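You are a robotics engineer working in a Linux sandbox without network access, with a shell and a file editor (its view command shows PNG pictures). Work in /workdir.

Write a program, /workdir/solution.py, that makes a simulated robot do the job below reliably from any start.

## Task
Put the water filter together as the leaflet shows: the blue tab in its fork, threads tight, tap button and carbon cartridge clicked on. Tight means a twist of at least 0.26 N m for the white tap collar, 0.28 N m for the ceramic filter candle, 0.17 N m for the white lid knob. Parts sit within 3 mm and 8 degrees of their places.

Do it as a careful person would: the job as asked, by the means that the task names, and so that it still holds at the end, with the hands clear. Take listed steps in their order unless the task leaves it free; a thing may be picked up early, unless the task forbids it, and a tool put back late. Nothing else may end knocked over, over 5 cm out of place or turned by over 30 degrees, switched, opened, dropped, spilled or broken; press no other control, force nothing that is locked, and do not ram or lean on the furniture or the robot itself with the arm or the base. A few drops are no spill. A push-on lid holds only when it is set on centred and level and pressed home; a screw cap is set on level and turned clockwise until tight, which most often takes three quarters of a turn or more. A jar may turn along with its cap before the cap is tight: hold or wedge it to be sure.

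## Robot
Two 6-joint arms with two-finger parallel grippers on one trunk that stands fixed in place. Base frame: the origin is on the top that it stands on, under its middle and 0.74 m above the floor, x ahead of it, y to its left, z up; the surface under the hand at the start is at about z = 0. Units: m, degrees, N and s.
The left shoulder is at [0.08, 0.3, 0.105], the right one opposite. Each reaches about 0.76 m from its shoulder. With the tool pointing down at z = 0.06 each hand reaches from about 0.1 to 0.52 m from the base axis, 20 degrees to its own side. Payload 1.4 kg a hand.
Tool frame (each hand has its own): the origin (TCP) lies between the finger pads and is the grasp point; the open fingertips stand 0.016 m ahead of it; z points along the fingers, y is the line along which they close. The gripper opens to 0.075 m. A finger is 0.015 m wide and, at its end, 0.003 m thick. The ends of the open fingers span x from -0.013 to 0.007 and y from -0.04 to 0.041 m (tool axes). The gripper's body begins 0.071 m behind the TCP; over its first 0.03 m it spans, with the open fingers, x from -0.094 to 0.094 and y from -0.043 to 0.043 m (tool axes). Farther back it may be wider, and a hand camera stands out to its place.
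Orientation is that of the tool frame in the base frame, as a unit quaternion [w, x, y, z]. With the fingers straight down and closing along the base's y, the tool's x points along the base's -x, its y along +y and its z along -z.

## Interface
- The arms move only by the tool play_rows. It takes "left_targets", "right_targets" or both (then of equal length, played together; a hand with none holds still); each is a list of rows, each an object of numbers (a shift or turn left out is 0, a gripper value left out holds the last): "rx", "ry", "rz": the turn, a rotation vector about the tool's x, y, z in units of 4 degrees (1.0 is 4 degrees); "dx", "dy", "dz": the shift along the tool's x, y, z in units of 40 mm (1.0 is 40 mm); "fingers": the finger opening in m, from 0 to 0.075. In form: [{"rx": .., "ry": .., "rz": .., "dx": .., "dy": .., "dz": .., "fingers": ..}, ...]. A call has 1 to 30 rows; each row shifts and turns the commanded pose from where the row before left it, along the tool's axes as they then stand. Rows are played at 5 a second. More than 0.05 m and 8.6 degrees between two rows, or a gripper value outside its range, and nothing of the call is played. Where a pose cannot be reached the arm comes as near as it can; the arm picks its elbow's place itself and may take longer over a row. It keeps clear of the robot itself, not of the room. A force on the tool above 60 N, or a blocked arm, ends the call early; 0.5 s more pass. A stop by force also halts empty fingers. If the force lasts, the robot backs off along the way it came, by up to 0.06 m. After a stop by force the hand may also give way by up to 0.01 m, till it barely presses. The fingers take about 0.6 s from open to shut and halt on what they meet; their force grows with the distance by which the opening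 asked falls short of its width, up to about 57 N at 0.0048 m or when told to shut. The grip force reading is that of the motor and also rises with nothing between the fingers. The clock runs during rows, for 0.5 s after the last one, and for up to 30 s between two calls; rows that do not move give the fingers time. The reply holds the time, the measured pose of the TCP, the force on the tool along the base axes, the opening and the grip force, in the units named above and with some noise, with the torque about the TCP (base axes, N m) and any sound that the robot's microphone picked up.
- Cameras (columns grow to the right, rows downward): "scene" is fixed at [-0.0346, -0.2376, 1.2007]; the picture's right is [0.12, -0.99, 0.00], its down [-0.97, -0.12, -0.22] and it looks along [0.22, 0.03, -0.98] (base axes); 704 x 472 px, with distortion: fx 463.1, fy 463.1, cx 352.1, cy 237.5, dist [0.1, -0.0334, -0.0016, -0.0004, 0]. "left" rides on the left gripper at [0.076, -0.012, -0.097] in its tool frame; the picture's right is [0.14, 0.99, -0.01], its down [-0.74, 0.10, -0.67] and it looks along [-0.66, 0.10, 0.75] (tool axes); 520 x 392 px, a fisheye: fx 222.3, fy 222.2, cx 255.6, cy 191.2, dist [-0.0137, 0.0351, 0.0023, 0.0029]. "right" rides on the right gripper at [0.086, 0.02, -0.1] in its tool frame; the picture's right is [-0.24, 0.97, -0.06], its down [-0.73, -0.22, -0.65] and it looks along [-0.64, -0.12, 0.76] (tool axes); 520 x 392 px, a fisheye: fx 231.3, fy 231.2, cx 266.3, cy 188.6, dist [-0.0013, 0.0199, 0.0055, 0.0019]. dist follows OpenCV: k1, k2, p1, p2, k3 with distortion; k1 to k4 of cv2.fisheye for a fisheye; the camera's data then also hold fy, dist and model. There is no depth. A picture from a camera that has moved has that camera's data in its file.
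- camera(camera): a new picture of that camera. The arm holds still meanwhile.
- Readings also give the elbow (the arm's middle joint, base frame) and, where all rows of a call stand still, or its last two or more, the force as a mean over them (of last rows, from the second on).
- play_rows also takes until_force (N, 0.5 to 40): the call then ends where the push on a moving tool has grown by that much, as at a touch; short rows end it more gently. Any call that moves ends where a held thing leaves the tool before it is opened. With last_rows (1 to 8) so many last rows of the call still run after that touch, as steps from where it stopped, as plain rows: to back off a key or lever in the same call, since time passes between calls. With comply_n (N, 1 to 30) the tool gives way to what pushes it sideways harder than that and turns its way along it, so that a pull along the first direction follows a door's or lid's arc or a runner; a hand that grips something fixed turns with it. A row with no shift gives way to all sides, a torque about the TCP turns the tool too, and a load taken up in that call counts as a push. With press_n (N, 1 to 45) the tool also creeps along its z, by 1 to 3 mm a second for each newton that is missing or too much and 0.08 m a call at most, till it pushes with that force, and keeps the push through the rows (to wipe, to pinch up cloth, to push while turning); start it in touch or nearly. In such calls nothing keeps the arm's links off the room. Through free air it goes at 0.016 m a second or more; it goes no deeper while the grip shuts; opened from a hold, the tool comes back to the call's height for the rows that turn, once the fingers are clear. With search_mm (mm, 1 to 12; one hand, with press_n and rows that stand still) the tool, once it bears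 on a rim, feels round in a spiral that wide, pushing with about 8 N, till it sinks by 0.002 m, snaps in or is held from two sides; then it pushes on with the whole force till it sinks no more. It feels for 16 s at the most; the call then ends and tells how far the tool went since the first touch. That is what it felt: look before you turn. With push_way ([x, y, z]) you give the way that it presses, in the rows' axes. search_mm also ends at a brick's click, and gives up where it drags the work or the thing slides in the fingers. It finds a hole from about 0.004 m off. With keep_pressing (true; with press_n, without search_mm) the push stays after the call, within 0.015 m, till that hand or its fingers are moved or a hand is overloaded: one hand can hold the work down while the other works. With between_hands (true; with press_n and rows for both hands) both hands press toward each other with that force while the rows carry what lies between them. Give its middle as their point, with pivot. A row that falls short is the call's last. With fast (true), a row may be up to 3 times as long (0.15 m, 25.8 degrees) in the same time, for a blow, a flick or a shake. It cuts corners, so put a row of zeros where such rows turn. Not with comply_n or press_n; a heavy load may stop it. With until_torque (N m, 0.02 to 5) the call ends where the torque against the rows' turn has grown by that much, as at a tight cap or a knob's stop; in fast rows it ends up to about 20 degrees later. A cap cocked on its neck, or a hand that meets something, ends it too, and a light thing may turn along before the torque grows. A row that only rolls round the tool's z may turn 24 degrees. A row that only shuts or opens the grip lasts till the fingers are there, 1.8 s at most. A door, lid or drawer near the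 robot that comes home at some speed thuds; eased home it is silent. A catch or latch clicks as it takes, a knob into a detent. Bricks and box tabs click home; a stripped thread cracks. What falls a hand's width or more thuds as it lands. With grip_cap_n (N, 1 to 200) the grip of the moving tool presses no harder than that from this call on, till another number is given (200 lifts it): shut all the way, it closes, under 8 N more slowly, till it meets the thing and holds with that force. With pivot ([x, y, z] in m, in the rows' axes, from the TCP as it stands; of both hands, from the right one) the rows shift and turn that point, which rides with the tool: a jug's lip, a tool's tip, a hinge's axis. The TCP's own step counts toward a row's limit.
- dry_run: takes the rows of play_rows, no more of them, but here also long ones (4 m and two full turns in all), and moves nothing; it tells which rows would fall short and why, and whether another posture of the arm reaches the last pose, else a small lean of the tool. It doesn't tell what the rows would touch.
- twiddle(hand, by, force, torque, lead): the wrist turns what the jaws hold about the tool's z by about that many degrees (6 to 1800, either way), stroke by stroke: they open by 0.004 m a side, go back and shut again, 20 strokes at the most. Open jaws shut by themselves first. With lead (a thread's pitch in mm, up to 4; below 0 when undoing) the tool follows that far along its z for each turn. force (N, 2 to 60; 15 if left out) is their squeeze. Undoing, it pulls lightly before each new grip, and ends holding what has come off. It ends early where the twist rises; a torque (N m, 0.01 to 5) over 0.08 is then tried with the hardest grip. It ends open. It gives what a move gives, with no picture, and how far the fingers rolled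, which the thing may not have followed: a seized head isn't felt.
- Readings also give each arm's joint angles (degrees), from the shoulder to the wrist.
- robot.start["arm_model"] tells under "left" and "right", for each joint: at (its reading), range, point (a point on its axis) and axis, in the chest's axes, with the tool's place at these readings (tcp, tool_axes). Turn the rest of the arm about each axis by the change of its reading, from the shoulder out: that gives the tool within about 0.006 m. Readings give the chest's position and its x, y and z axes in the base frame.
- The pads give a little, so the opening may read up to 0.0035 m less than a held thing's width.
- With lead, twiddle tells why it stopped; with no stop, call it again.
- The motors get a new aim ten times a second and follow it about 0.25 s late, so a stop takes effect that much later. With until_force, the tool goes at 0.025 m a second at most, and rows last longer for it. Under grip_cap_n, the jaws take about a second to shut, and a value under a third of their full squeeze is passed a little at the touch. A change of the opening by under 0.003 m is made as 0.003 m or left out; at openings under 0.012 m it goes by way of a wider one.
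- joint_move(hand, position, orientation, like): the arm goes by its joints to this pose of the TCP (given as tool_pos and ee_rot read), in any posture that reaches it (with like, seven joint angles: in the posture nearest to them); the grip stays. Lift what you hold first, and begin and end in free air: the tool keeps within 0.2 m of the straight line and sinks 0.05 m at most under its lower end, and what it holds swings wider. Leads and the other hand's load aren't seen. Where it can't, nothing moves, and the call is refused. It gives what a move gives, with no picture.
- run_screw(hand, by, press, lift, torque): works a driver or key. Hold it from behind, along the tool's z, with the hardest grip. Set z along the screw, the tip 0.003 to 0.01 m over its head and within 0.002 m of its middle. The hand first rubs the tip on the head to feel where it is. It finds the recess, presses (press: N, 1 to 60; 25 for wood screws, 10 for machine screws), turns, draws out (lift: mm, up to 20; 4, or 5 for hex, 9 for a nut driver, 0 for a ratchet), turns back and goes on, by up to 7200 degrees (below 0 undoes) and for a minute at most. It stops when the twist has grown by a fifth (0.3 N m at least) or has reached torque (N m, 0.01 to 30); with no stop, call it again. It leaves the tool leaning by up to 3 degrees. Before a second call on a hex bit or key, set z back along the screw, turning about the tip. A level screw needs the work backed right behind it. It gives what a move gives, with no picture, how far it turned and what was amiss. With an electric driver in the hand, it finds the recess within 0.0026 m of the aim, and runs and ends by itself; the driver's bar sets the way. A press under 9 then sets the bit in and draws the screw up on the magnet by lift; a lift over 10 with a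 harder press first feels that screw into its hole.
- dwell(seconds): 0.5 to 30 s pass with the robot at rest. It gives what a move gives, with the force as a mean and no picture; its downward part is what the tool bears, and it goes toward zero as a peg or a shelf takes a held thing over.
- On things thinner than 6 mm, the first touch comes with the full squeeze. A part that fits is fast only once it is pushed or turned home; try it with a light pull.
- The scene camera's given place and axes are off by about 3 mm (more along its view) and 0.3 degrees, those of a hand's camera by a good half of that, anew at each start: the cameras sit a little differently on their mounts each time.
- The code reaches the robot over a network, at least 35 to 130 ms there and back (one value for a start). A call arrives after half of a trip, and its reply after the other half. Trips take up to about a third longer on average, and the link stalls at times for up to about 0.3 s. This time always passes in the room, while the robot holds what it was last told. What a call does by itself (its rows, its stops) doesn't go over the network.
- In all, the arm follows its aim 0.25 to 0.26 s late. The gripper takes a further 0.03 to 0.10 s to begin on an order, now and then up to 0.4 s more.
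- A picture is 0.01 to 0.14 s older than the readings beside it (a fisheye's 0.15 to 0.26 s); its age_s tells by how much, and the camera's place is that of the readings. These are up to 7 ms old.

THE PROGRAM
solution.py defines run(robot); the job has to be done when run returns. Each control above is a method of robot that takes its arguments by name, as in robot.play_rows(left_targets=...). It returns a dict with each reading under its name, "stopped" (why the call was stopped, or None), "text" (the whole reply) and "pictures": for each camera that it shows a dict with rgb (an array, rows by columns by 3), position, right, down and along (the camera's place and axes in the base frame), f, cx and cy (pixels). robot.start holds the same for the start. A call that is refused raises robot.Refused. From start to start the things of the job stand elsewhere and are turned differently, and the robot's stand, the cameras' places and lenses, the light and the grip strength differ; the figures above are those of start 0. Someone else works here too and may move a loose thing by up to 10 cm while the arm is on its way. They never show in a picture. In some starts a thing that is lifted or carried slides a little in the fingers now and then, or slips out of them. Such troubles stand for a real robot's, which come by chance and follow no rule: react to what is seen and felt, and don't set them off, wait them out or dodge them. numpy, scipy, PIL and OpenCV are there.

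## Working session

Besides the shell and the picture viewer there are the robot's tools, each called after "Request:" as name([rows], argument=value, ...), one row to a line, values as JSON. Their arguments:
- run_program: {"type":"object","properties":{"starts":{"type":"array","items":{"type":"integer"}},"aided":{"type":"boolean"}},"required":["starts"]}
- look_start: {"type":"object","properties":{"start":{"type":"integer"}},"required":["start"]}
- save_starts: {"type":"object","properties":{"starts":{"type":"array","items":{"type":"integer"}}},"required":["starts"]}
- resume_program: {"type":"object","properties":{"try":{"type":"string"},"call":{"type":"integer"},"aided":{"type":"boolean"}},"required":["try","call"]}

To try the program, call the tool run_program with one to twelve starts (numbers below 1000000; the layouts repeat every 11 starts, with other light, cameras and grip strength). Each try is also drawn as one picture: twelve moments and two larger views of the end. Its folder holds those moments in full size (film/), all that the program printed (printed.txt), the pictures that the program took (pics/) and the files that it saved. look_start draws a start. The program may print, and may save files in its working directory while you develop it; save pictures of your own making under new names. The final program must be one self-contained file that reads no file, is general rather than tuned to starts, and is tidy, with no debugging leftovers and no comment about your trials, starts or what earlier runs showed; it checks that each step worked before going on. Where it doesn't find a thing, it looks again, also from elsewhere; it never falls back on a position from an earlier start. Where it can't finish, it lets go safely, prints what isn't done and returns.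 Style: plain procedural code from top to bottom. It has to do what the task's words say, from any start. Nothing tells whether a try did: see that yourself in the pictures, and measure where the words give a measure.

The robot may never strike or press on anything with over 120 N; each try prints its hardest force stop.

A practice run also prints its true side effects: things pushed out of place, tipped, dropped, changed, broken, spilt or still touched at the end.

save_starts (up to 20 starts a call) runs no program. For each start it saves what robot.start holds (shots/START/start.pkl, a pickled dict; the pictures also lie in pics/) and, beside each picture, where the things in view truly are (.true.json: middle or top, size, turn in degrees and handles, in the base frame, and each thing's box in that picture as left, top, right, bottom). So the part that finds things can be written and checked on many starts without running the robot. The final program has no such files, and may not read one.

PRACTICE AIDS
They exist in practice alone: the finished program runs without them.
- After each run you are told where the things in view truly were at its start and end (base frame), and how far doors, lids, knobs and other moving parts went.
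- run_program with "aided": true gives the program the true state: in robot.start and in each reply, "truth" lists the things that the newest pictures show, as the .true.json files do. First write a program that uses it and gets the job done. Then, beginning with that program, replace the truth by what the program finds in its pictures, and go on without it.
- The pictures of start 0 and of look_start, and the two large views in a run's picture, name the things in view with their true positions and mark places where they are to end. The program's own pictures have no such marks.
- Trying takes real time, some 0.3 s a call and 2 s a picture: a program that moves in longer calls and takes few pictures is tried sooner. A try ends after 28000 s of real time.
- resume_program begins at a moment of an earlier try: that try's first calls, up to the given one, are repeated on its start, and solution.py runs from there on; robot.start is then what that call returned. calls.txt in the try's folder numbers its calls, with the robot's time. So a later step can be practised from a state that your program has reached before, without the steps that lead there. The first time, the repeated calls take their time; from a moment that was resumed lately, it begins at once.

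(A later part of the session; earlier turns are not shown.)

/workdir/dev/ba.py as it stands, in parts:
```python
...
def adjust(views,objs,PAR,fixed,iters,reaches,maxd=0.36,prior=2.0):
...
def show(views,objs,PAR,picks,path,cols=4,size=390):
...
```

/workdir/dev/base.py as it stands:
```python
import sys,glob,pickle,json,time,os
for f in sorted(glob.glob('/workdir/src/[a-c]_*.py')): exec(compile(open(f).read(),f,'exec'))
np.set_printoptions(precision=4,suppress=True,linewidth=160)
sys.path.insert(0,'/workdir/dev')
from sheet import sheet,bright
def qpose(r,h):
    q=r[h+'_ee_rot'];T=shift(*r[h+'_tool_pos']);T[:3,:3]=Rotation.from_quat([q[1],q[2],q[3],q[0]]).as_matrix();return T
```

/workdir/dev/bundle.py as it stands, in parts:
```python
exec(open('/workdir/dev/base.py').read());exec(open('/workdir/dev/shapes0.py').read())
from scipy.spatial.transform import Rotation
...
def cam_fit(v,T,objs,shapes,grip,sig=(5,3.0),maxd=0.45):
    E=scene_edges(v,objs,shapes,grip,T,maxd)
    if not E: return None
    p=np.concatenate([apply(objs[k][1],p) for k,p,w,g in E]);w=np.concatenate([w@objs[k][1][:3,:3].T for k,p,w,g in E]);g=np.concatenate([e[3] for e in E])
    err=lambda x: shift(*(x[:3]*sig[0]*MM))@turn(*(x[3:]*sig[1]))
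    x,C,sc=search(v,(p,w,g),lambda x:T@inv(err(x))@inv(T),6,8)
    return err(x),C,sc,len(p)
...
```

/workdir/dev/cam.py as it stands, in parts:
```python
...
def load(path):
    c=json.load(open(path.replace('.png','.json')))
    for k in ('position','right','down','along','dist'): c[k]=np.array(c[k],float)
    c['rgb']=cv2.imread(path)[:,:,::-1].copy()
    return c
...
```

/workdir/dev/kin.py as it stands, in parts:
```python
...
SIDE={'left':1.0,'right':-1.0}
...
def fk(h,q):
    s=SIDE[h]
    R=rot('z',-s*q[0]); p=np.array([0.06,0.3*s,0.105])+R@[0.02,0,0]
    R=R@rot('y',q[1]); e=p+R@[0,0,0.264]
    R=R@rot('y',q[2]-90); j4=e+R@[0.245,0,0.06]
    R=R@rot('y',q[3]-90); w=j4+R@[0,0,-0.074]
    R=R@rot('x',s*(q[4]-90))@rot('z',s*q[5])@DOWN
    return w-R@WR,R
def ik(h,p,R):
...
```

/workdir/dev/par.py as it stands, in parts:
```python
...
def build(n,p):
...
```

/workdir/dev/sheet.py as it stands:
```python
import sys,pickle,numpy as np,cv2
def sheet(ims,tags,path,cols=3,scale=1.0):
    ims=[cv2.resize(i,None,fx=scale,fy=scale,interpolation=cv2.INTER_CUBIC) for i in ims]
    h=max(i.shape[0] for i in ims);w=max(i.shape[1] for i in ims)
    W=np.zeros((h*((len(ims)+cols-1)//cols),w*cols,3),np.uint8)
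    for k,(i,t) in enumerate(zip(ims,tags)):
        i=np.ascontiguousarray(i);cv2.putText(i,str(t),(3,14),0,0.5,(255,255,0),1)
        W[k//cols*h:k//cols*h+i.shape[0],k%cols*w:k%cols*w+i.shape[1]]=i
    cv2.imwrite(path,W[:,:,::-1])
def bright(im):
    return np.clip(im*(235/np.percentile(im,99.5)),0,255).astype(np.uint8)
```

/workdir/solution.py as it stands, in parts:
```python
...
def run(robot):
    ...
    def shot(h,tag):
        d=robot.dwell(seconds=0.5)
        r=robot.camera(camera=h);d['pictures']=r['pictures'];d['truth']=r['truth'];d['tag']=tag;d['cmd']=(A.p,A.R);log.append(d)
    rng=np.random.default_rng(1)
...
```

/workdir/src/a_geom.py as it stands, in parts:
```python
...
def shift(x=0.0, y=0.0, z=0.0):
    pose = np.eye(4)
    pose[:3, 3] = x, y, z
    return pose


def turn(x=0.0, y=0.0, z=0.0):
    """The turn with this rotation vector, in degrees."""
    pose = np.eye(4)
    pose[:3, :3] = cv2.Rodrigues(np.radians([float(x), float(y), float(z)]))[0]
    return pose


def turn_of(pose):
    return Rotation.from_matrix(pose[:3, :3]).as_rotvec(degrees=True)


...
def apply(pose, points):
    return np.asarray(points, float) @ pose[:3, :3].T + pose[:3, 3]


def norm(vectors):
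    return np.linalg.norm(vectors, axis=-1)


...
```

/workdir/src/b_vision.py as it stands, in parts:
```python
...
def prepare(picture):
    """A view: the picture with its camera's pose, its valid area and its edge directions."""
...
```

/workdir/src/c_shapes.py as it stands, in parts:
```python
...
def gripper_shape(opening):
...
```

```bash
cd /workdir && cat > /tmp/t2.py <<'EOF'
exec(open('/workdir/dev/ba.py').read())
import kin
from scipy.optimize import least_squares
views,objs,PAR=pickle.load(open('/tmp/sv3.pkl','rb'))
def FK(h,q):
    p,R=kin.fk(h,q);T=np.eye(4);T[:3,:3]=R;T[:3,3]=p;return T
def lever(h,q):
    p,R=kin.fk(h,q);c=p+R@[-.03,0,-.09]
    out=[]
    for j in range(6):
        d=np.zeros(6);d[j]=.01
        p2,R2=kin.fk(h,q+d);out.append(-((p2+R2@[-.03,0,-.09])-c)[2]/np.radians(.01))
    return np.array(out)
def model(x,h,w,mode):
    q=w['qq']+x[:6]
    if 'sag' in mode: q=q+x[6:12]*w['lev']*5
    T=FK(h,q)
    if 'tool' in mode: T=T@shift(*(x[12:15]*MM))@turn(*x[15:18])
    if 'const' in mode: T=shift(*(x[18:21]*MM))@T
    if 'crot' in mode: T=shift(.06,.3*kin.SIDE[h])@turn(*x[21:24])@shift(-.06,-.3*kin.SIDE[h])@T
    return T
for run in (1,12,23):
  for h in ('left','right'):
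    V=[w for w in views if w['run']==run and w['h']==h and (not str(w['tag']).startswith('small') or w['tag']=='small0') and 'C' in w]
    for w in V:
        w['qq']=kin.ik(h,w['T0'][:3,3],w['T0'][:3,:3]);w['lev']=lever(h,w['qq'])
        w['L']=np.linalg.cholesky(np.linalg.inv(w['C']+np.diag([.5,.5,.5,.15,.15,.15])**2)).T
    for mode in (['j'],['sag'],['tool'],['const'],['const','tool'],['const','tool','sag','crot']):
        def res(x,raw=False):
            o=[]
            for w in V:
                E=inv(w['T'])@model(x,h,w,mode);e=np.r_[E[:3,3]*1000,turn_of(E)]
                o.append(e if raw else w['L']@e)
            return np.array(o) if raw else np.r_[np.concatenate(o),x*.1]
        s=least_squares(res,np.zeros(24),loss='soft_l1');r=res(s.x,True)
        print(run,h,len(V),mode,round(s.cost,1),np.median(np.abs(r),0).round(2),s.x.round(1)[np.abs(s.x)>1e-6])
EOF
python3 /tmp/t2.py
```

```text
1 left 21 ['j'] 317.0 [1.24 1.19 2.13 1.06 0.57 0.17] [ 0.4 -0.4  0.6 -0.9  0.6  0.1]
1 left 21 ['sag'] 313.3 [0.97 1.21 2.4  1.07 0.61 0.17] [ 0.4 -0.5  1.5 -1.   0.6  0.1  0.1 -0.7  1.5  0.4  0.4]
1 left 21 ['tool'] 306.2 [0.76 1.24 1.77 1.08 0.64 0.2 ] [ 0.1 -0.2  0.9 -2.1 -2.3 -1.8  2.2  4.8 -3.2 -2.8  0.6 -1.6]
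1 left 21 ['const'] 274.4 [0.54 0.64 2.18 1.06 0.59 0.17] [ 0.3  0.   0.3 -1.3  0.6  0.  -3.3  0.2  0.8]
1 left 21 ['const', 'tool'] 267.8 [0.48 0.52 2.15 1.04 0.63 0.19] [ 0.2 -0.2 -0.1 -0.8 -1.5 -1.5 -0.3  4.2 -2.2 -2.2  0.2 -1.5 -3.1  0.5 -3.9]
1 left 21 ['const', 'tool', 'sag', 'crot'] 126.7 [0.4  0.57 0.32 0.13 0.22 0.09] [ 0.1  1.   0.3 -1.1 -0.2 -0.5  0.3  0.   0.3  0.7 -0.3 -2.   1.2 -0.8 -0.3 -0.3 -0.4 -1.7 -0.3  0.2  0.1 -1.7 -0.1]
1 right 23 ['j'] 531.0 [1.17 5.59 2.21 0.35 0.31 0.25] [-0.1  2.2 -1.9  2.8 -0.4 -0.6]
1 right 23 ['sag'] 473.1 [1.39 5.6  1.13 0.35 0.57 0.23] [-0.1  3.8 -5.   2.9 -0.4 -0.6 -1.   2.1 -1.6 -1.8  0.1]
1 right 23 ['tool'] 493.2 [1.23 5.59 1.41 0.31 0.33 0.25] [-0.3  1.  -0.7  2.5 -0.9 -0.6 -4.3 -0.5  2.6  0.5  0.4 -0.2]
1 right 23 ['const'] 228.0 [0.8  0.73 0.63 0.35 0.31 0.25] [-0.3  0.1 -0.7  3.8 -0.5 -0.8 12.1  1.7 -5.1]
1 right 23 ['const', 'tool'] 210.7 [0.31 0.82 0.61 0.32 0.33 0.23] [-0.5  0.1 -0.4  2.7 -1.3 -0.8  2.3 -0.8 -4.2  0.8  0.9 -0.2 12.3  1.5 -7.5]
1 right 23 ['const', 'tool', 'sag', 'crot'] 159.9 [0.44 0.53 0.46 0.15 0.15 0.13] [-0.3  0.4 -0.6  1.7 -1.1 -0.7  0.2  0.3  0.4  1.5  0.4  5.6 -0.6 -1.9  0.4  1.8 -0.3 13.6  1.2 -4.9 -0.1 -1.  -0.2]
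12 left 33 ['j'] 462.4 [0.93 1.23 1.35 0.65 0.34 0.53] [ 0.7 -0.2  0.7 -0.9  1.3  0.1]
12 left 33 ['sag'] 415.4 [0.84 1.04 1.24 0.58 0.28 0.51] [ 0.7  1.1  1.3 -1.2  1.3  0.1 -0.6 -0.3  0.6  4.2  7.8]
12 left 33 ['tool'] 424.6 [0.81 1.08 1.39 0.44 0.34 0.53] [ 0.5 -0.3  1.  -1.4  1.   0.3  1.  -0.9 -0.6 -0.4  0.5  0.4]
12 left 33 ['const'] 442.9 [0.8  1.25 1.59 0.57 0.4  0.52] [ 0.4  0.   0.3 -0.7  1.2 -0.1 -2.5 -1.3 -1.3]
12 left 33 ['const', 'tool'] 403.6 [0.93 0.93 1.24 0.4  0.38 0.49] [ 0.1 -0.2  0.7 -1.2  1.   0.1 -0.4 -0.8 -2.3 -0.2  0.5  0.5 -2.8 -1.9 -3.5]
12 left 33 ['const', 'tool', 'sag', 'crot'] 222.1 [0.62 0.8  0.73 0.22 0.16 0.17] [-0.1  0.8  1.5 -1.3  0.1  0.   0.2 -0.6  1.1  3.8 -1.5 -0.4 -0.3 -0.2 -0.1  0.1  0.2  0.6 -1.6 -1.3 -0.2 -1.8  0.1]
12 right 27 ['j'] 347.5 [1.79 1.08 1.66 0.57 0.3  0.16] [-0.7  1.5 -1.1  2.5  0.  -1.3]
12 right 27 ['sag'] 321.5 [1.44 1.35 1.7  0.65 0.29 0.15] [-0.7  2.  -1.4  2.2 -0.  -1.3 -0.3  0.2  2.   0.6  4.5]
12 right 27 ['tool'] 292.4 [1.83 1.24 1.44 0.37 0.24 0.19] [-0.7  1.6  0.3  1.4  0.2 -0.7 -2.7 -0.2 -6.2 -0.3 -0.4 -0.6]
12 right 27 ['const'] 317.4 [2.   1.05 1.5  0.4  0.3  0.2 ] [ 0.   1.3  3.  -1.2  0.1 -0.6  2.5 -4.4 16.7]
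12 right 27 ['const', 'tool'] 277.4 [1.37 1.09 1.54 0.41 0.26 0.18] [-0.3  0.5  0.7  2.   0.1 -0.5 -1.9 -0.2 -7.2 -0.2 -0.3 -0.4  6.   1.4 -3.8]
12 right 27 ['const', 'tool', 'sag', 'crot'] 266.9 [1.3  1.25 1.17 0.35 0.25 0.17] [-0.4 -0.2  4.7  1.5 -0.1 -0.5  0.2 -1.8  1.6 -0.5  3.8 -1.3 -0.1 -8.3 -0.3 -0.1 -0.4 13.   5.2 -6.1  0.2 -0.9 -0. ]
23 left 33 ['j'] 380.6 [0.85 1.25 1.08 0.38 0.24 0.36] [ 0.5 -0.6  1.3 -1.4  1.1  0.1]
23 left 33 ['sag'] 354.2 [0.83 0.96 0.88 0.49 0.19 0.35] [ 0.4 -0.3  2.1 -1.5  0.9  0.1 -0.1 -0.6  0.9  3.  16.3]
23 left 33 ['tool'] 359.2 [0.63 0.98 0.7  0.41 0.19 0.37] [ 0.4 -0.4  1.3 -1.7  1.   0.3  0.5 -0.7 -1.4 -0.   0.2  0.3]
23 left 33 ['const'] 374.1 [0.91 1.25 1.02 0.4  0.29 0.34] [ 0.3 -0.3  0.6 -1.   1.  -0.  -1.6 -0.3 -1.5]
23 left 33 ['const', 'tool'] 340.6 [1.04 0.95 1.08 0.41 0.22 0.34] [ 0.1 -0.5  0.6 -0.9  1.  -0.  -0.8 -0.2 -3.8  0.1  0.3  0.2 -1.6 -2.5 -6.5]
23 left 33 ['const', 'tool', 'sag', 'crot'] 188.6 [0.54 0.8  0.56 0.23 0.15 0.13] [-0.1  0.1  1.6 -1.   0.2 -0.1  0.3 -0.6  0.7  1.7  4.4 -0.3  0.2 -2.3  0.2 -0.1 -0.1  1.7 -2.  -4.2 -0.1 -1.6  0.1]
23 right 27 ['j'] 309.0 [1.87 1.63 0.79 0.26 0.25 0.28] [-0.7  2.2 -1.9  2.9  0.1 -1.6]
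23 right 27 ['sag'] 270.9 [0.95 1.33 0.64 0.22 0.29 0.27] [-0.7  5.2 -2.8  2.8  0.1 -1.7 -1.9  0.6  0.6 -1.  13. ]
23 right 27 ['tool'] 283.3 [0.9  1.58 0.82 0.22 0.22 0.27] [-0.7  1.9 -0.5  1.9  0.1 -0.9 -3.5 -0.2 -3.6  0.  -0.2 -0.7]
23 right 27 ['const'] 259.1 [0.56 1.09 1.   0.28 0.22 0.24] [-0.4  0.5  2.8 -0.1  0.2 -1.4  6.2  2.2 11.8]
23 right 27 ['const', 'tool'] 242.0 [0.45 1.15 0.85 0.22 0.21 0.22] [ 0.   0.6  1.6  1.1 -0.  -0.4 -0.8  0.2 -1.9  0.5 -0.1 -0.6  8.8 -0.7  5.1]
23 right 27 ['const', 'tool', 'sag', 'crot'] 219.6 [0.45 0.95 0.56 0.22 0.15 0.25] [ 0.   1.5  3.4  1.2 -0.4 -0.4 -0.3 -1.2  2.3  1.2 18.7  0.6  0.3  0.3  0.5 -0.1 -0.6 15.1  0.5  4.   0.4 -1.2  0.1]
```

```bash
cd /workdir && cat > /tmp/t3.py <<'EOF'
exec(open('/workdir/dev/ba.py').read())
import kin
from scipy.optimize import least_squares
src=open('/tmp/t2.py').read()
exec(src[src.index('def FK'):src.index('for run in')])
views,objs,PAR=pickle.load(open('/tmp/sv3.pkl','rb'))
keep=[w for w in views if (not str(w['tag']).startswith('small') or w['tag']=='small0') and 'C' in w]
mode=['const','tool','sag','crot']
def remodel():
  for run in (1,12,23):
    for h in ('left','right'):
        V=[w for w in keep if w['run']==run and w['h']==h]
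        for w in V:
            w['qq']=kin.ik(h,w['T0'][:3,3],w['T0'][:3,:3]);w['lev']=lever(h,w['qq'])
            w['L']=np.linalg.cholesky(np.linalg.inv(w['C']+np.diag([.5,.5,.5,.15,.15,.15])**2)).T
        def res(x,raw=False):
            o=[]
            for w in V:
                E=inv(w['T'])@model(x,h,w,mode);e=np.r_[E[:3,3]*1000,turn_of(E)]
                o.append(e if raw else w['L']@e)
            return np.array(o) if raw else np.r_[np.concatenate(o),x*np.r_[[.5]*6,[1]*6,[.3]*3,[1]*3,[.1]*3,[.5]*3]]
        s=least_squares(res,np.zeros(24),loss='soft_l1');s=least_squares(res,s.x,loss='cauchy');r=res(s.x,True)
        print(run,h,len(V),round(s.cost,1),np.median(np.abs(r),0).round(2),s.x.round(1),flush=True)
        for w in V: w['Tm']=model(s.x,h,w,mode)
PAR['deck'].update(sh=38.5,sc=37.5,s0=4.9,st=4)
grip=gripper_shape(.075)
for rep in range(2):
    remodel()
    shapes={n:build(n,PAR[n]) for n in PAR}
    for w in keep:
        v=prepare(w['pic']);T=w['Tm'];v['pose']=T@w['m']
        r=cam_fit(v,T,[(o[0],o[1],1.0) for o in objs if o[5] in (None,w['base']) and o[0]!='knob'],shapes,grip,sig=(1.5,.6))
        if r: w['T']=T@r[0];w['sc']=r[2]
    print(np.round([w.get('sc',0) for w in keep],2).tolist())
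    adjust(keep,objs,PAR,{('deck','H'),('tank','h'),('sleeve','h')}-{('deck','H'),('tank','h'),('sleeve','h')},4,(3,2.5,2,2))
    pickle.dump((keep,objs,PAR),open('/tmp/sv4.pkl','wb'))
remodel()
pickle.dump((keep,objs,PAR),open('/tmp/sv4.pkl','wb'))
EOF
time python3 /tmp/t3.py
```

```text
1 left 21 60.6 [0.36 0.5  0.29 0.15 0.18 0.11] [ 0.1  1.2  0.2 -1.2  0.2 -0.   0.   0.2 -0.   0.2  0.  -0.  -0.7  0.4 -1.9  0.1 -0.1 -0.  -1.8 -0.2 -1.4  0.1 -1.8 -0.1]
1 right 23 71.3 [0.33 0.53 0.4  0.16 0.18 0.14] [-0.2  0.3 -0.3  2.8 -0.6 -0.7 -0.   0.2  0.3  0.5  0.   0.  -0.2  0.8 -0.9  0.   0.4 -0.2 13.7  1.1 -3.9 -0.1 -0.9 -0.2]
12 left 33 112.5 [0.53 0.96 0.64 0.19 0.12 0.18] [-0.1  0.5  2.1 -1.6  0.2  0.   0.   0.3 -0.7  1.3  3.9 -0.  -0.1 -0.1  0.8 -0.1  0.1  0.   1.4 -1.2  0.3 -0.2 -1.9  0.1]
12 right 27 125.5 [1.19 1.17 1.14 0.32 0.21 0.11] [-0.   0.2  4.5  0.5 -0.1 -0.5 -0.  -0.1 -1.   0.4 -0.8 -0.  -0.5  0.5 -6.3 -0.3 -0.  -0.1 13.   1.8  0.7  0.1 -0.8 -0. ]
23 left 33 105.9 [0.47 0.75 0.6  0.21 0.14 0.13] [-0.   0.2  1.6 -1.1  0.3  0.   0.   0.2 -0.6  0.5  1.3  0.2  0.1  0.2 -2.1  0.2 -0.1 -0.   1.8 -1.6 -3.6 -0.1 -1.5  0. ]
23 right 27 102.7 [0.24 0.7  0.4  0.22 0.13 0.3 ] [ 0.2  1.4  1.1  2.5 -0.4 -0.4 -0.  -0.7 -0.9  2.  -0.1  0.1  0.8  0.6 -0.2  0.7 -0.1 -0.1 13.3 -3.1 -0.9 -0.4 -0.1  0.2]
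[0.59, 0.63, 0.63, 0.67, 0.53, 0.47, 0.6, 0.46, 0.45, 0.52, 0.51, 0.49, 0.56, 0.44, 0.43, 0.7, 0.7, 0.7, 0.63, 0.68, 0.62, 0.92, 0.89, 0.89, 0.82, 0.83, 0.83, 0.83, 0.84, 0.82, 0.71, 0.7, 0.7, 0.82, 0.83, 0.82, 0.63, 0.61, 0.62, 0.62, 0.64, 0.68, 0.67, 0.66, 0.61, 0.5, 0.54, 0.53, 0.62, 0.65, 0.65, 0.43, 0.55, 0.53, 0.49, 0.44, 0.54, 0.56, 0.57, 0.55, 0.53, 0.52, 0.58, 0.63, 0.48, 0.65, 0.63, 0.53, 0.63, 0.64, 0.53, 0.73, 0.67, 0.71, 0.69, 0.62, 0.6, 0.74, 0.62, 0.68, 0.67, 0.71, 0.62, 0.72, 0.66, 0.72, 0.56, 0.67, 0.65, 0.6, 0.59, 0.64, 0.56, 0.61, 0.6, 0.49, 0.6, 0.5, 0.73, 0.76, 0.66, 0.78, 0.72, 0.64, 0.63, 0.59, 0.57, 0.67, 0.65, 0.67, 0.68, 0.54, 0.55, 0.64, 0.58, 0.61, 0.65, 0.65, 0.63, 0.59, 0.65, 0.52, 0.7, 0.68, 0.51, 0.67, 0.68, 0.61, 0.67, 0.66, 0.56, 0.69, 0.66, 0.67, 0.69, 0.62, 0.58, 0.68, 0.59, 0.61, 0.65, 0.66, 0.62, 0.67, 0.65, 0.71, 0.56, 0.64, 0.67, 0.6, 0.69, 0.62, 0.63, 0.58, 0.55, 0.45, 0.55, 0.44, 0.67, 0.7, 0.67, 0.71, 0.62, 0.62]
0 0.77 0.351
1 0.55 0.342
2 0.42 0.318
3 0.44 0.325
washer {'R': 16.7, 'r': 5.9, 'h': 4.5, 'c': 5.7}
seal {'R': 14.9, 'r': 10.8, 'h': 4.7}
button {'R': 13.4, 'h': 14.5, 'H': 18.0, 'm': 17.0}
collar {'R': 15.8, 'r': 5.2, 'h': 20.4}
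sleeve {'R': 22.8, 'r': 20.2, 'h': 69.0, 'b1': 62.4, 'b0': 5.9}
carbon {'R': 26.7, 'h': 29.8, 't': 24.5, 'e': 28.2, 'b': 5.0}
mineral {'R': 27.3, 'H': 38.7, 'rb': 12.3, 'rt': 12.2, 'hb': 38.6, 'h': 30.6, 'b1': 26.3, 'b0': 4.9}
spindle {'H': 60.0, 'rt': 3.6, 'r': 4.8, 'hc': 58.5, 'f1': 38.0, 'f0': 38.0, 'R': 9.3, 'r0': 4.8}
lid {'H': 46.6, 'rt': 2.0, 'r': 2.9, 'hc': 45.5, 'hb': 35.2, 'rb': 11.5, 'h0': 20.5, 'R': 86.8, 'e1': 12.0, 'e0': 6.9}
deck {'H': 44.1, 'rp': 8.4, 'h': 18.2, 'r1': 79.6, 'r2': 79.9, 'h2': 19.0, 'e1': 12.5, 'e0': 7.5, 'R': 87.0, 'sr': 45.4, 's0': 4.9, 'sh': 37.8, 'st': 4.2, 'sc': 37.5, 'tx': 111.0, 'ty': 10.8, 't1': 11.7, 't0': 11.0}
tank {'R': 83.4, 'r': 81.9, 'h': 116.5}
base {'R': 83.9, 'Rf': 84.2, 'Rb': 88.7, 'r': 82.4, 'f': 44.3, 's0': 28.4, 's1': 31.7, 'sh': 50.7, 'H': 120.2, 'd': 124.4, 'tb': 5.2, 'tn': 10.4, 'th': 88.9, 'ts': 69.9, 'tR': 14.8, 't0': 36.7, 'fx0': 83.6, 'fx1': 103.5, 'fy': 16.5, 'fi': 12.0, 'fz0': 102.3, 'fz1': 116.7, 'fz2': 127.3, 'px': 89.8}
knob {'R': 17.4, 'rt': 13.7, 'H': 28.1, 'e1': 24.4, 'e0': 18.2, 'r': 11.8}
candle {'R': 18.7, 'b': 15.7, 's': 73.0, 'rs': 15.1, 'hs': 78.1, 'rc': 12.4, 'H': 92.9, 'ri': 5.3}
[[-1.3, -1.7, -0.2], [-0.1, 0.1, 0.0], [-0.0, -0.1, 0.0], [0.4, -0.2, -0.0], [0.5, 0.8, 0.1], [0.0, 0.1, 0.0], [0.4, -0.4, -0.0], [-0.2, 0.2, -0.0], [-0.2, 0.5, -0.0], [0.3, 0.1, -0.0], [0.6, -0.1, 0.0], [0.2, -0.2, -0.0], [-0.4, -0.0, -0.0], [-0.2, -0.0, -0.0], [-0.1, 0.2, 0.0], [-0.2, 0.1, -0.0], [-1.4, -1.3, -0.3], [0.5, -0.7, 0.0], [-0.4, 0.3, 2.0], [-0.3, 0.3, 1.0]]
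1 left 21 17.8 [0.15 0.25 0.13 0.06 0.07 0.06] [ 0.1  1.3 -0.2 -0.9  0.2  0.1 -0.   0.1 -0.   0.2  0.  -0.  -0.5  0.3 -2.8 -0.  -0.2 -0.  -1.9 -0.  -3.9  0.  -1.8 -0.1]
1 right 23 31.7 [0.33 0.32 0.19 0.1  0.11 0.06] [-0.3  0.3  0.2  3.2 -0.7 -0.8  0.   0.2 -0.2  1.1  0.  -0.   0.5  0.8 -1.3  0.   0.  -0.2 15.3  0.8 -5.2 -0.2 -0.9 -0.3]
12 left 33 80.6 [0.55 0.39 0.31 0.15 0.2  0.11] [-0.   1.6  0.6 -1.3  0.1 -0.1  0.  -0.1 -0.2  0.5  1.2 -0.   0.3  0.7 -1.   0.1  0.1 -0.  -0.8 -0.9 -0.9 -0.  -1.8  0. ]
12 right 27 74.7 [0.81 0.7  0.74 0.17 0.22 0.11] [-0.2  0.8  3.2  0.8 -0.4 -0.6  0.  -0.1 -0.6  0.7 -0.3  0.2  0.7  0.1 -3.4 -0.3 -0.2 -0.2 12.6  0.7  2.6 -0.1 -1.  -0.2]
23 left 33 74.4 [0.31 0.72 0.38 0.14 0.19 0.07] [-0.1  0.4  1.  -1.2 -0.1 -0.1  0.   0.2 -0.3  0.5  1.1  0.1  0.2  0.4 -1.5  0.1 -0.1 -0.   0.7 -0.8 -2.4  0.  -1.7  0.1]
23 right 27 61.2 [0.33 0.43 0.3  0.25 0.11 0.1 ] [-0.1  0.8  1.7  2.4 -0.7 -0.6  0.  -0.1 -0.8  2.   0.2  0.1  1.6  0.8  0.9  0.4 -0.2 -0.2 15.7 -1.2 -0.6 -0.2 -0.9 -0.1]
[0.59, 0.64, 0.63, 0.67, 0.55, 0.51, 0.62, 0.5, 0.49, 0.54, 0.55, 0.53, 0.58, 0.47, 0.47, 0.69, 0.7, 0.7, 0.63, 0.69, 0.64, 0.91, 0.86, 0.92, 0.84, 0.83, 0.83, 0.85, 0.84, 0.84, 0.71, 0.74, 0.73, 0.81, 0.84, 0.83, 0.65, 0.63, 0.63, 0.67, 0.67, 0.71, 0.7, 0.67, 0.64, 0.51, 0.55, 0.62, 0.65, 0.67, 0.67, 0.46, 0.56, 0.58, 0.53, 0.5, 0.56, 0.65, 0.62, 0.57, 0.6, 0.53, 0.65, 0.66, 0.49, 0.67, 0.66, 0.57, 0.65, 0.67, 0.6, 0.75, 0.67, 0.72, 0.71, 0.65, 0.65, 0.76, 0.67, 0.7, 0.68, 0.72, 0.64, 0.74, 0.67, 0.75, 0.61, 0.68, 0.67, 0.62, 0.66, 0.65, 0.6, 0.62, 0.64, 0.6, 0.67, 0.55, 0.73, 0.79, 0.67, 0.8, 0.74, 0.65, 0.64, 0.61, 0.6, 0.69, 0.67, 0.68, 0.69, 0.56, 0.58, 0.66, 0.59, 0.61, 0.69, 0.7, 0.66, 0.61, 0.68, 0.56, 0.71, 0.69, 0.54, 0.69, 0.7, 0.64, 0.68, 0.69, 0.59, 0.71, 0.66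, 0.7, 0.71, 0.65, 0.65, 0.7, 0.65, 0.65, 0.66, 0.68, 0.63, 0.7, 0.67, 0.73, 0.6, 0.67, 0.67, 0.62, 0.69, 0.63, 0.63, 0.6, 0.64, 0.53, 0.6, 0.47, 0.67, 0.72, 0.67, 0.71, 0.65, 0.62]
0 0.94 0.392
1 0.66 0.379
2 0.4 0.355
3 0.36 0.361
washer {'R': 16.7, 'r': 5.8, 'h': 4.4, 'c': 5.8}
seal {'R': 14.9, 'r': 10.8, 'h': 4.6}
button {'R': 13.4, 'h': 14.6, 'H': 18.0, 'm': 17.0}
collar {'R': 15.8, 'r': 5.2, 'h': 20.4}
sleeve {'R': 22.9, 'r': 20.2, 'h': 68.9, 'b1': 62.3, 'b0': 6.0}
carbon {'R': 26.8, 'h': 29.8, 't': 24.5, 'e': 28.2, 'b': 4.8}
mineral {'R': 27.3, 'H': 37.9, 'rb': 12.5, 'rt': 12.5, 'hb': 37.9, 'h': 30.6, 'b1': 26.2, 'b0': 4.9}
spindle {'H': 60.0, 'rt': 3.6, 'r': 4.8, 'hc': 58.4, 'f1': 38.0, 'f0': 38.0, 'R': 9.3, 'r0': 4.8}
lid {'H': 46.5, 'rt': 1.9, 'r': 3.0, 'hc': 45.5, 'hb': 35.1, 'rb': 11.5, 'h0': 20.4, 'R': 86.8, 'e1': 11.9, 'e0': 6.9}
deck {'H': 43.9, 'rp': 8.4, 'h': 18.0, 'r1': 79.8, 'r2': 80.0, 'h2': 19.0, 'e1': 12.3, 'e0': 7.3, 'R': 87.1, 'sr': 45.2, 's0': 5.1, 'sh': 37.6, 'st': 4.1, 'sc': 37.5, 'tx': 111.3, 'ty': 10.9, 't1': 11.3, 't0': 11.3}
tank {'R': 83.3, 'r': 82.6, 'h': 116.5}
base {'R': 83.8, 'Rf': 84.1, 'Rb': 88.4, 'r': 83.1, 'f': 44.9, 's0': 28.1, 's1': 32.0, 'sh': 51.4, 'H': 120.3, 'd': 124.4, 'tb': 5.2, 'tn': 10.3, 'th': 88.5, 'ts': 71.7, 'tR': 14.6, 't0': 38.3, 'fx0': 83.3, 'fx1': 103.1, 'fy': 16.5, 'fi': 12.0, 'fz0': 102.5, 'fz1': 116.9, 'fz2': 127.3, 'px': 89.6}
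knob {'R': 17.3, 'rt': 14.5, 'H': 27.2, 'e1': 24.0, 'e0': 17.6, 'r': 11.7}
candle {'R': 18.7, 'b': 15.7, 's': 71.1, 'rs': 15.4, 'hs': 77.7, 'rc': 13.2, 'H': 92.1, 'ri': 5.3}
[[-1.4, -1.0, -0.1], [-0.1, 0.3, 0.0], [0.0, -0.1, -0.0], [0.2, -0.3, -0.0], [0.6, -0.2, -0.0], [-0.1, 0.2, 0.0], [-0.0, 0.1, 0.0], [0.1, -0.1, -0.0], [-0.1, 0.2, -0.0], [-0.3, -0.2, -0.0], [0.4, 0.2, 0.0], [0.0, 0.0, -0.0], [-0.1, 0.3, -0.0], [0.1, -0.1, -0.0], [0.1, -0.2, 0.0], [0.1, -0.2, -0.0], [-0.8, -0.5, -0.1], [1.0, -0.9, 0.0], [-0.6, -0.3, 0.4], [-0.2, -0.2, 0.5]]
1 left 21 16.1 [0.15 0.24 0.11 0.08 0.06 0.05] [ 0.1  1.4 -0.1 -0.9  0.2  0.1  0.   0.1 -0.1  0.3  0.  -0.  -0.3  0.2 -2.8 -0.  -0.2 -0.  -1.7 -0.1 -3.9  0.  -1.8 -0.1]
1 right 23 28.3 [0.23 0.34 0.26 0.05 0.11 0.08] [-0.2  0.3  0.4  3.6 -0.7 -0.8 -0.   0.2 -0.5  1.5  0.  -0.   0.8  0.7 -1.2 -0.  -0.2 -0.2 15.5  0.3 -6.7 -0.2 -1.  -0.2]
12 left 33 57.8 [0.33 0.41 0.18 0.08 0.15 0.09] [-0.   1.4  0.3 -1.2  0.  -0.1 -0.   0.  -0.1  0.4  1.  -0.1 -0.2  0.1 -1.2 -0.1  0.   0.  -1.1 -0.4 -2.6 -0.  -1.9  0. ]
12 right 27 42.8 [0.2  0.28 0.29 0.09 0.16 0.11] [-0.2  1.7  1.   1.9 -0.7 -0.6 -0.   0.2 -0.   0.7  0.9  0.1  1.6  0.   1.7 -0.4 -0.2 -0.1 14.1  0.   2.5  0.4 -2.  -0.2]
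23 left 33 60.8 [0.24 0.53 0.23 0.12 0.14 0.09] [-0.   0.9  0.  -0.8 -0.1 -0.  -0.   0.1 -0.  -0.1 -0.   0.1 -0.4 -0.3 -3.3 -0.  -0.2  0.  -0.5 -0.4 -5.8  0.  -1.8  0. ]
23 right 27 39.9 [0.29 0.34 0.19 0.12 0.1  0.12] [-0.2  0.6  1.9  2.1 -0.8 -0.7 -0.   0.2 -0.4  0.7  0.2  0.1  0.9  0.2 -0.   0.3 -0.3 -0.2 16.2  0.1 -1.   0.1 -1.6 -0.2]
real	4m30.451s
user	6m59.734s
sys	0m8.229s
```

```bash
cd /workdir && cat > /tmp/t4.py <<'EOF'
exec(open('/workdir/dev/ba.py').read())
views,objs,PAR=pickle.load(open('/tmp/sv4.pkl','rb'))
shapes={n:build(n,PAR[n]) for n in PAR}
def best(n,loc,k,mind=0.08):
    out=[]
    for i,w in enumerate(views):
        o=[o for o in objs if o[0]==n and o[5] in (None,w['base'])][0]
        C=w['T']@w['m'];p=apply(inv(C),apply(o[1],np.array(loc)*MM))
        if p[2]>0 and abs(np.degrees(np.arctan2(p[1],p[2])))<40 and abs(np.degrees(np.arctan2(p[0],p[2])))<50 and np.degrees(np.arctan2(p[1],p[2]))>-5: out.append((norm(p),i))
    return [i for _,i in sorted(out)[:k]]
picks=[(i,('base',slice(2,3))) for i in best('base',(0,-124,70),8)]+[(i,'knob') for i in best('knob',(0,0,15),8)]
show(views,objs,PAR,picks,'/tmp/m0.png')
picks=[(i,('base',slice(0,2))) for i in best('base',(0,0,40),40)[::5]]+[(i,'deck') for i in best('deck',(0,0,15),4)]+[(i,'mineral') for i in best('mineral',(0,0,15),4)]
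show(views,objs,PAR,picks,'/tmp/m1.png')
EOF
time python3 /tmp/t4.py
```

```text
real	0m1.841s
user	0m1.888s
sys	0m0.171s
```

View /tmp/m0.png

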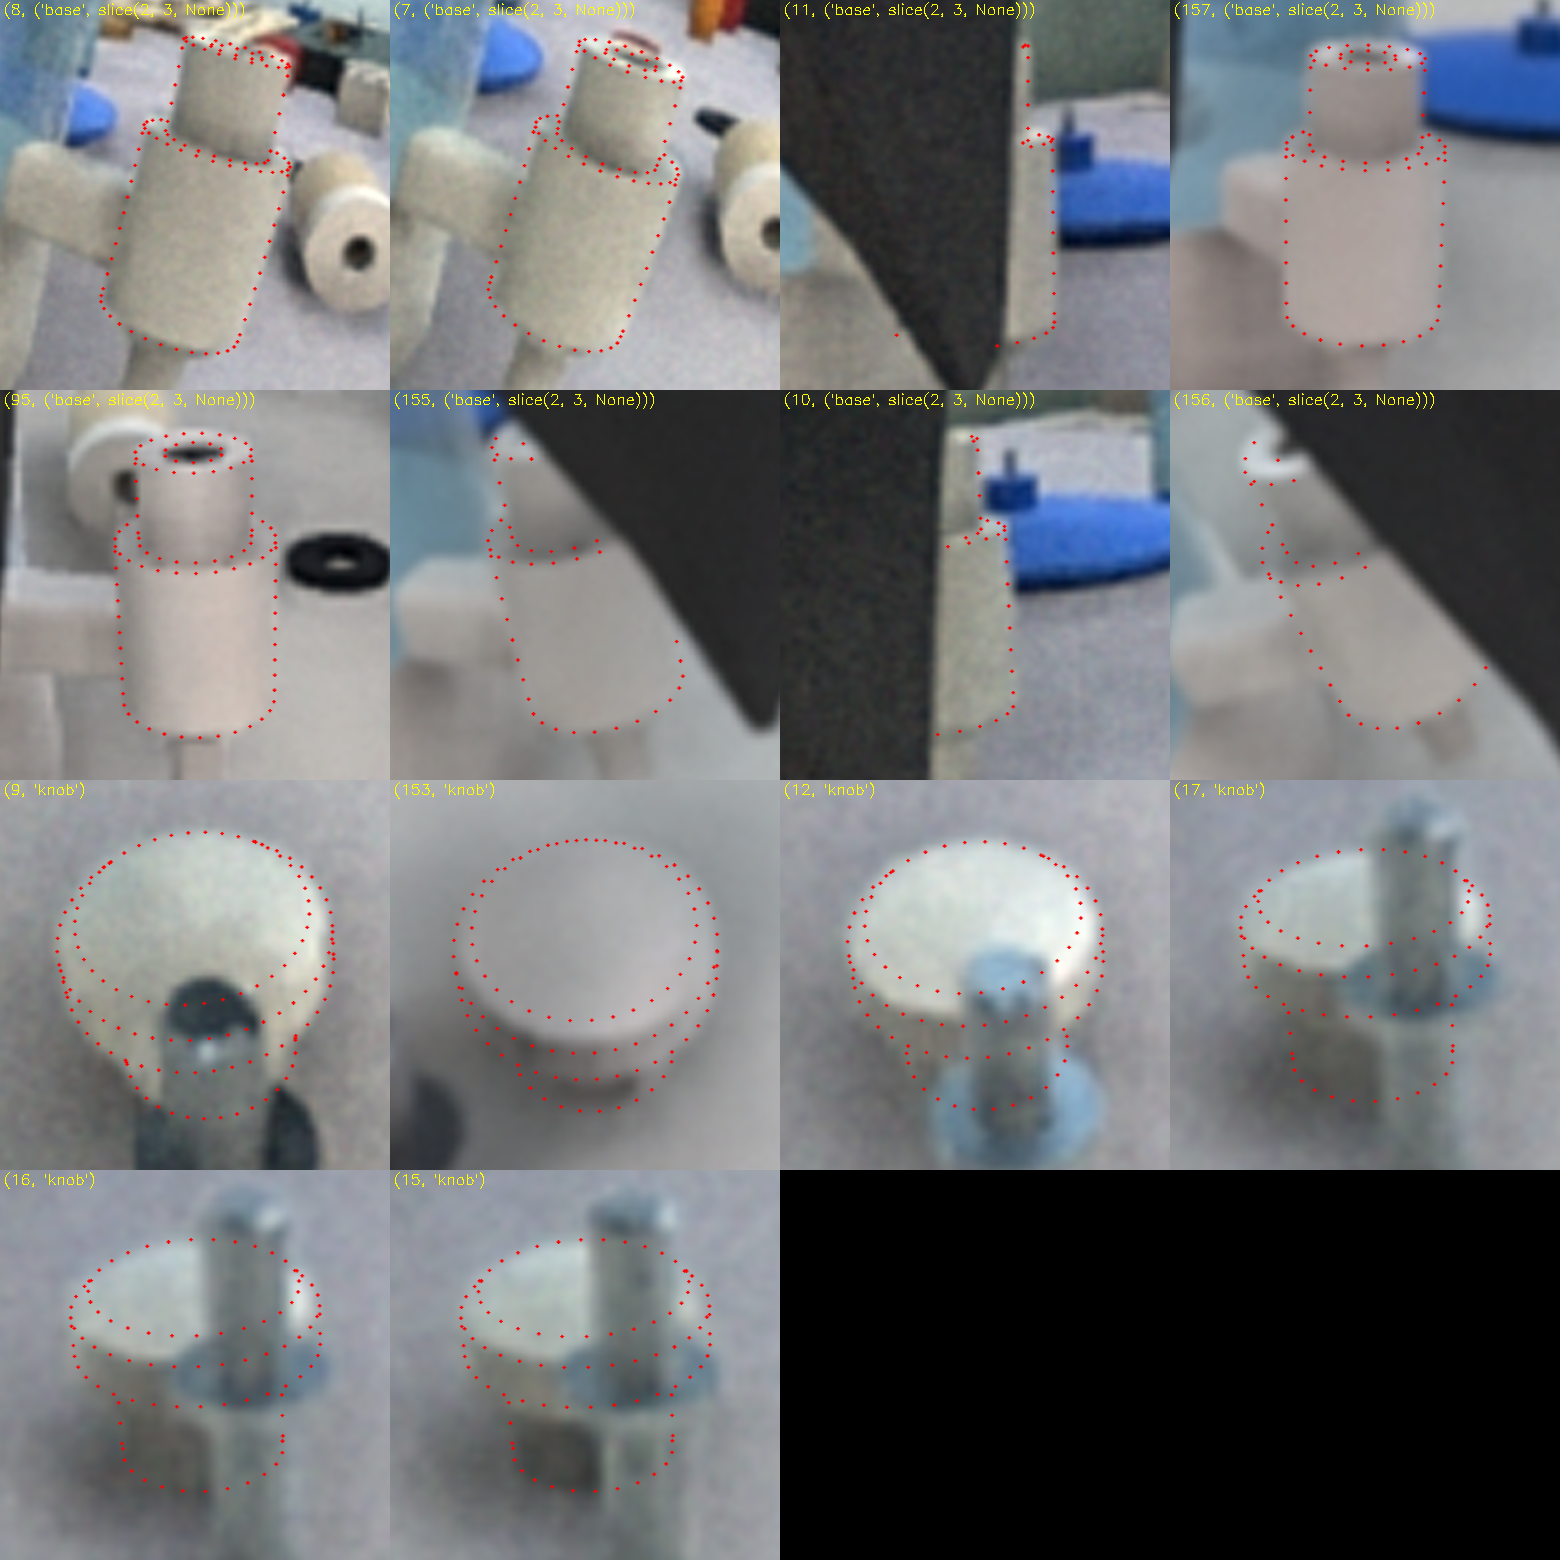

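View /tmp/m1.png

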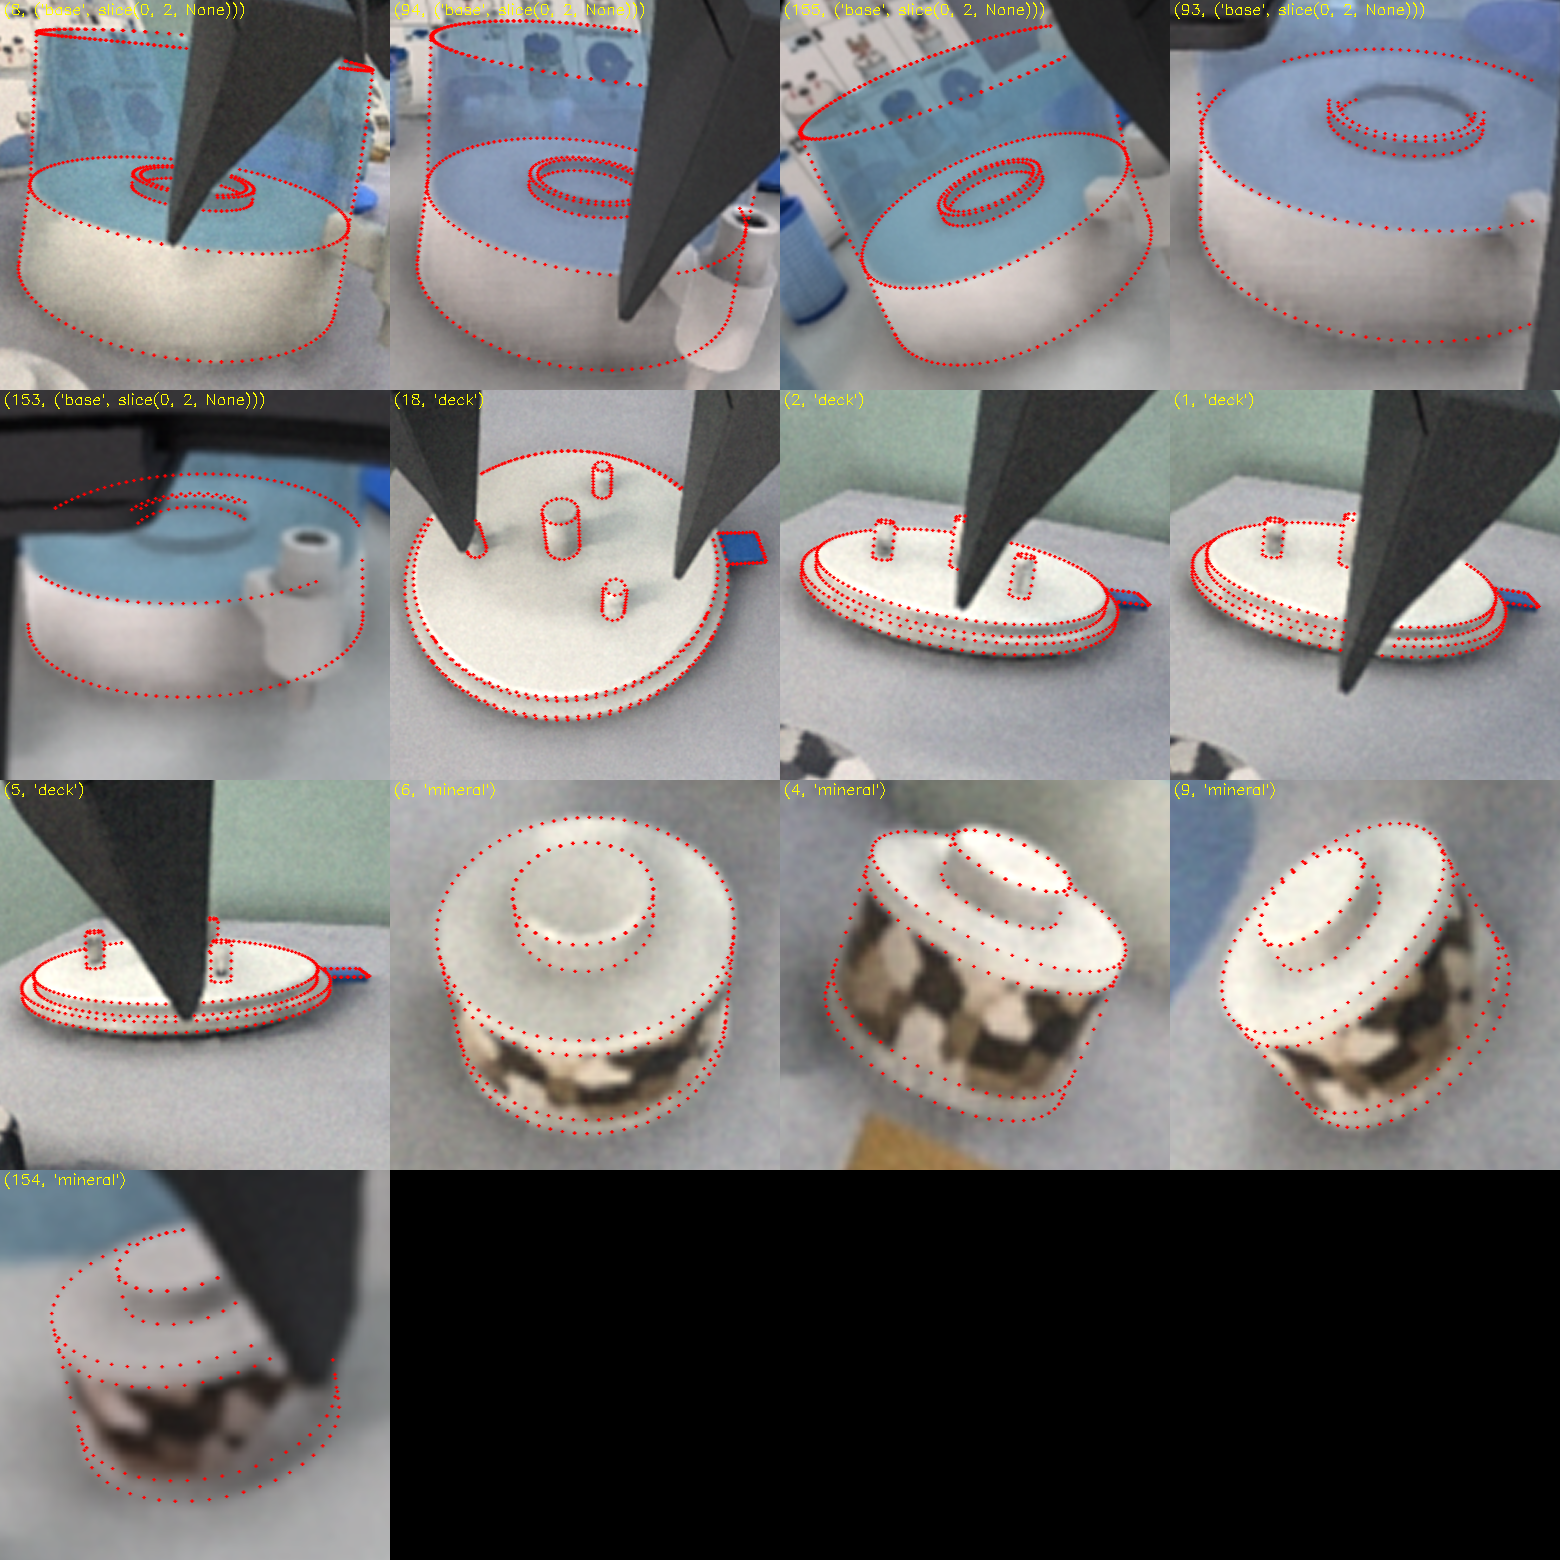

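```bash
cd /workdir && cat > /tmp/t5.py <<'EOF'
exec(open('/workdir/dev/base.py').read())
start,log=pickle.load(open('runs/008_start12/log.pkl','rb'))
r=log[5]
for k,v in r.items():
    if k not in('pictures','truth'): print(k,repr(v)[:900])
print({k:v for k,v in r['pictures']['right'].items() if k!='rgb'})
print(start.keys());print(start['arm_model']['left'])
ims=[pickle.load(open(f'shots/{s}/start.pkl','rb'))['pictures']['scene']['rgb'] for s in range(11)]
sheet([bright(i) for i in ims],range(11),'/tmp/m0.png',3,0.85)
EOF
python3 /tmp/t5.py
```

```text
stopped None
text 'time_s: 14.4\nleft_tool_pos: [0.3979, 0.2974, 0.1308]\nleft_ee_rot: [0.0, -0.001, 1.0, -0.002]\nleft_contact_force: [0.3, -0.5, -0.5]\nleft_mean force: [-0.1, 0.07, 0.03]\nleft_wrist_torque: [0.02, 0.01, 0.04]\nleft_opening: 0.075\nleft_finger_force: 0.0\nleft_joint angles: [0.3, 24.9, 0.0, 72.8, 82.3, 89.8, 0.4]\nleft_elbow: [0.1909, 0.299, 0.3438]\nright_tool_pos: [0.2699, -0.075, 0.1598]\nright_ee_rot: [0.128, -0.175, 0.976, 0.022]\nright_contact_force: [1.3, 0.3, 1.0]\nright_mean force: [1.35, 0.81, 1.0]\nright_wrist_torque: [-0.01, 0.02, 0.01]\nright_opening: 0.075\nright_finger_force: 0.1\nright_joint angles: [47.1, 4.5, 0.0, 91.2, 70.9, 96.7, 25.9]\nright_elbow: [0.0881, -0.2701, 0.368]\nchest position: [-0.0, 0.0001, 0.1049]\nchest axes: [[1.0, 0.0, 0.0], [0.0, 1.0, 0.0], [0.0, 0.0, 1.0]]'
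time_s 14.4
left_tool_pos [0.3979, 0.2974, 0.1308]
left_ee_rot [0.0, -0.001, 1.0, -0.002]
left_contact_force [0.3, -0.5, -0.5]
left_mean force [-0.1, 0.07, 0.03]
left_wrist_torque [0.02, 0.01, 0.04]
left_opening 0.075
left_finger_force 0.0
left_joint angles [0.3, 24.9, 0.0, 72.8, 82.3, 89.8, 0.4]
left_elbow [0.1909, 0.299, 0.3438]
right_tool_pos [0.2699, -0.075, 0.1598]
right_ee_rot [0.128, -0.175, 0.976, 0.022]
right_contact_force [1.3, 0.3, 1.0]
right_mean force [1.35, 0.81, 1.0]
right_wrist_torque [-0.01, 0.02, 0.01]
right_opening 0.075
right_finger_force 0.1
right_joint angles [47.1, 4.5, 0.0, 91.2, 70.9, 96.7, 25.9]
right_elbow [0.0881, -0.2701, 0.368]
chest position [-0.0, 0.0001, 0.1049]
chest axes [[1.0, 0.0, 0.0], [0.0, 1.0, 0.0], [0.0, 0.0, 1.0]]
tag 'small0 0'
cmd (array([ 0.27 , -0.075,  0.16 ]), array([[-0.9077, -0.342 ,  0.2432],
       [-0.3304,  0.9397,  0.0885],
       [-0.2588, -0.    , -0.9659]]))
{'position': array([ 0.1665, -0.0921,  0.2314]), 'right': array([-0.1619,  0.9739,  0.1587]), 'down': array([ 0.5452, -0.0458,  0.8371]), 'along': array([ 0.8226,  0.2221, -0.5236]), 'f': 226.5, 'cx': 252.9, 'cy': 201.9, 'fy': 226.4, 'dist': array([-0.0196,  0.0301,  0.0022,  0.0022]), 'model': 'fisheye', 'age_s': 0.22}
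dict_keys(['stopped', 'text', 'time_s', 'left_tool_pos', 'left_ee_rot', 'left_contact_force', 'left_wrist_torque', 'left_opening', 'left_finger_force', 'left_joint angles', 'left_elbow', 'right_tool_pos', 'right_ee_rot', 'right_contact_force', 'right_wrist_torque', 'right_opening', 'right_finger_force', 'right_joint angles', 'right_elbow', 'chest position', 'chest axes', 'truth', 'pictures', 'arm_model'])
{'at': [0.26, 24.94, 0.0, 72.78, 82.34, 89.82, 0.39], 'range': [[-148.0, 173.0], [-88.0, 118.0], [0.0, 0.0], [2.0, 175.0], [-88.0, 88.0], [2.0, 178.0], [-118.0, 118.0]], 'point': [[0.06, 0.3, -0.0409], [0.08, 0.2999, 0.0], [0.08, 0.2999, 0.0], [0.1913, 0.2994, 0.2394], [0.4421, 0.2982, 0.266], [0.4816, 0.2981, 0.192], [0.442, 0.2981, 0.1567]], 'axis': [[0.0, 0.0, -1.0], [0.0046, 1.0, 0.0], [0.0, 0.0, 0.0], [0.0046, 1.0, 0.0], [0.0046, 1.0, 0.0], [1.0, -0.0046, -0.0009], [0.0009, 0.0031, 1.0]], 'slides': [False, False, False, False, False, False, False], 'tcp': [0.3979, 0.2976, 0.0258], 'tool_axes': [[-1.0, -0.0023, 0.0009], [-0.0023, 1.0, -0.0031], [-0.0009, -0.0031, -1.0]]}
```

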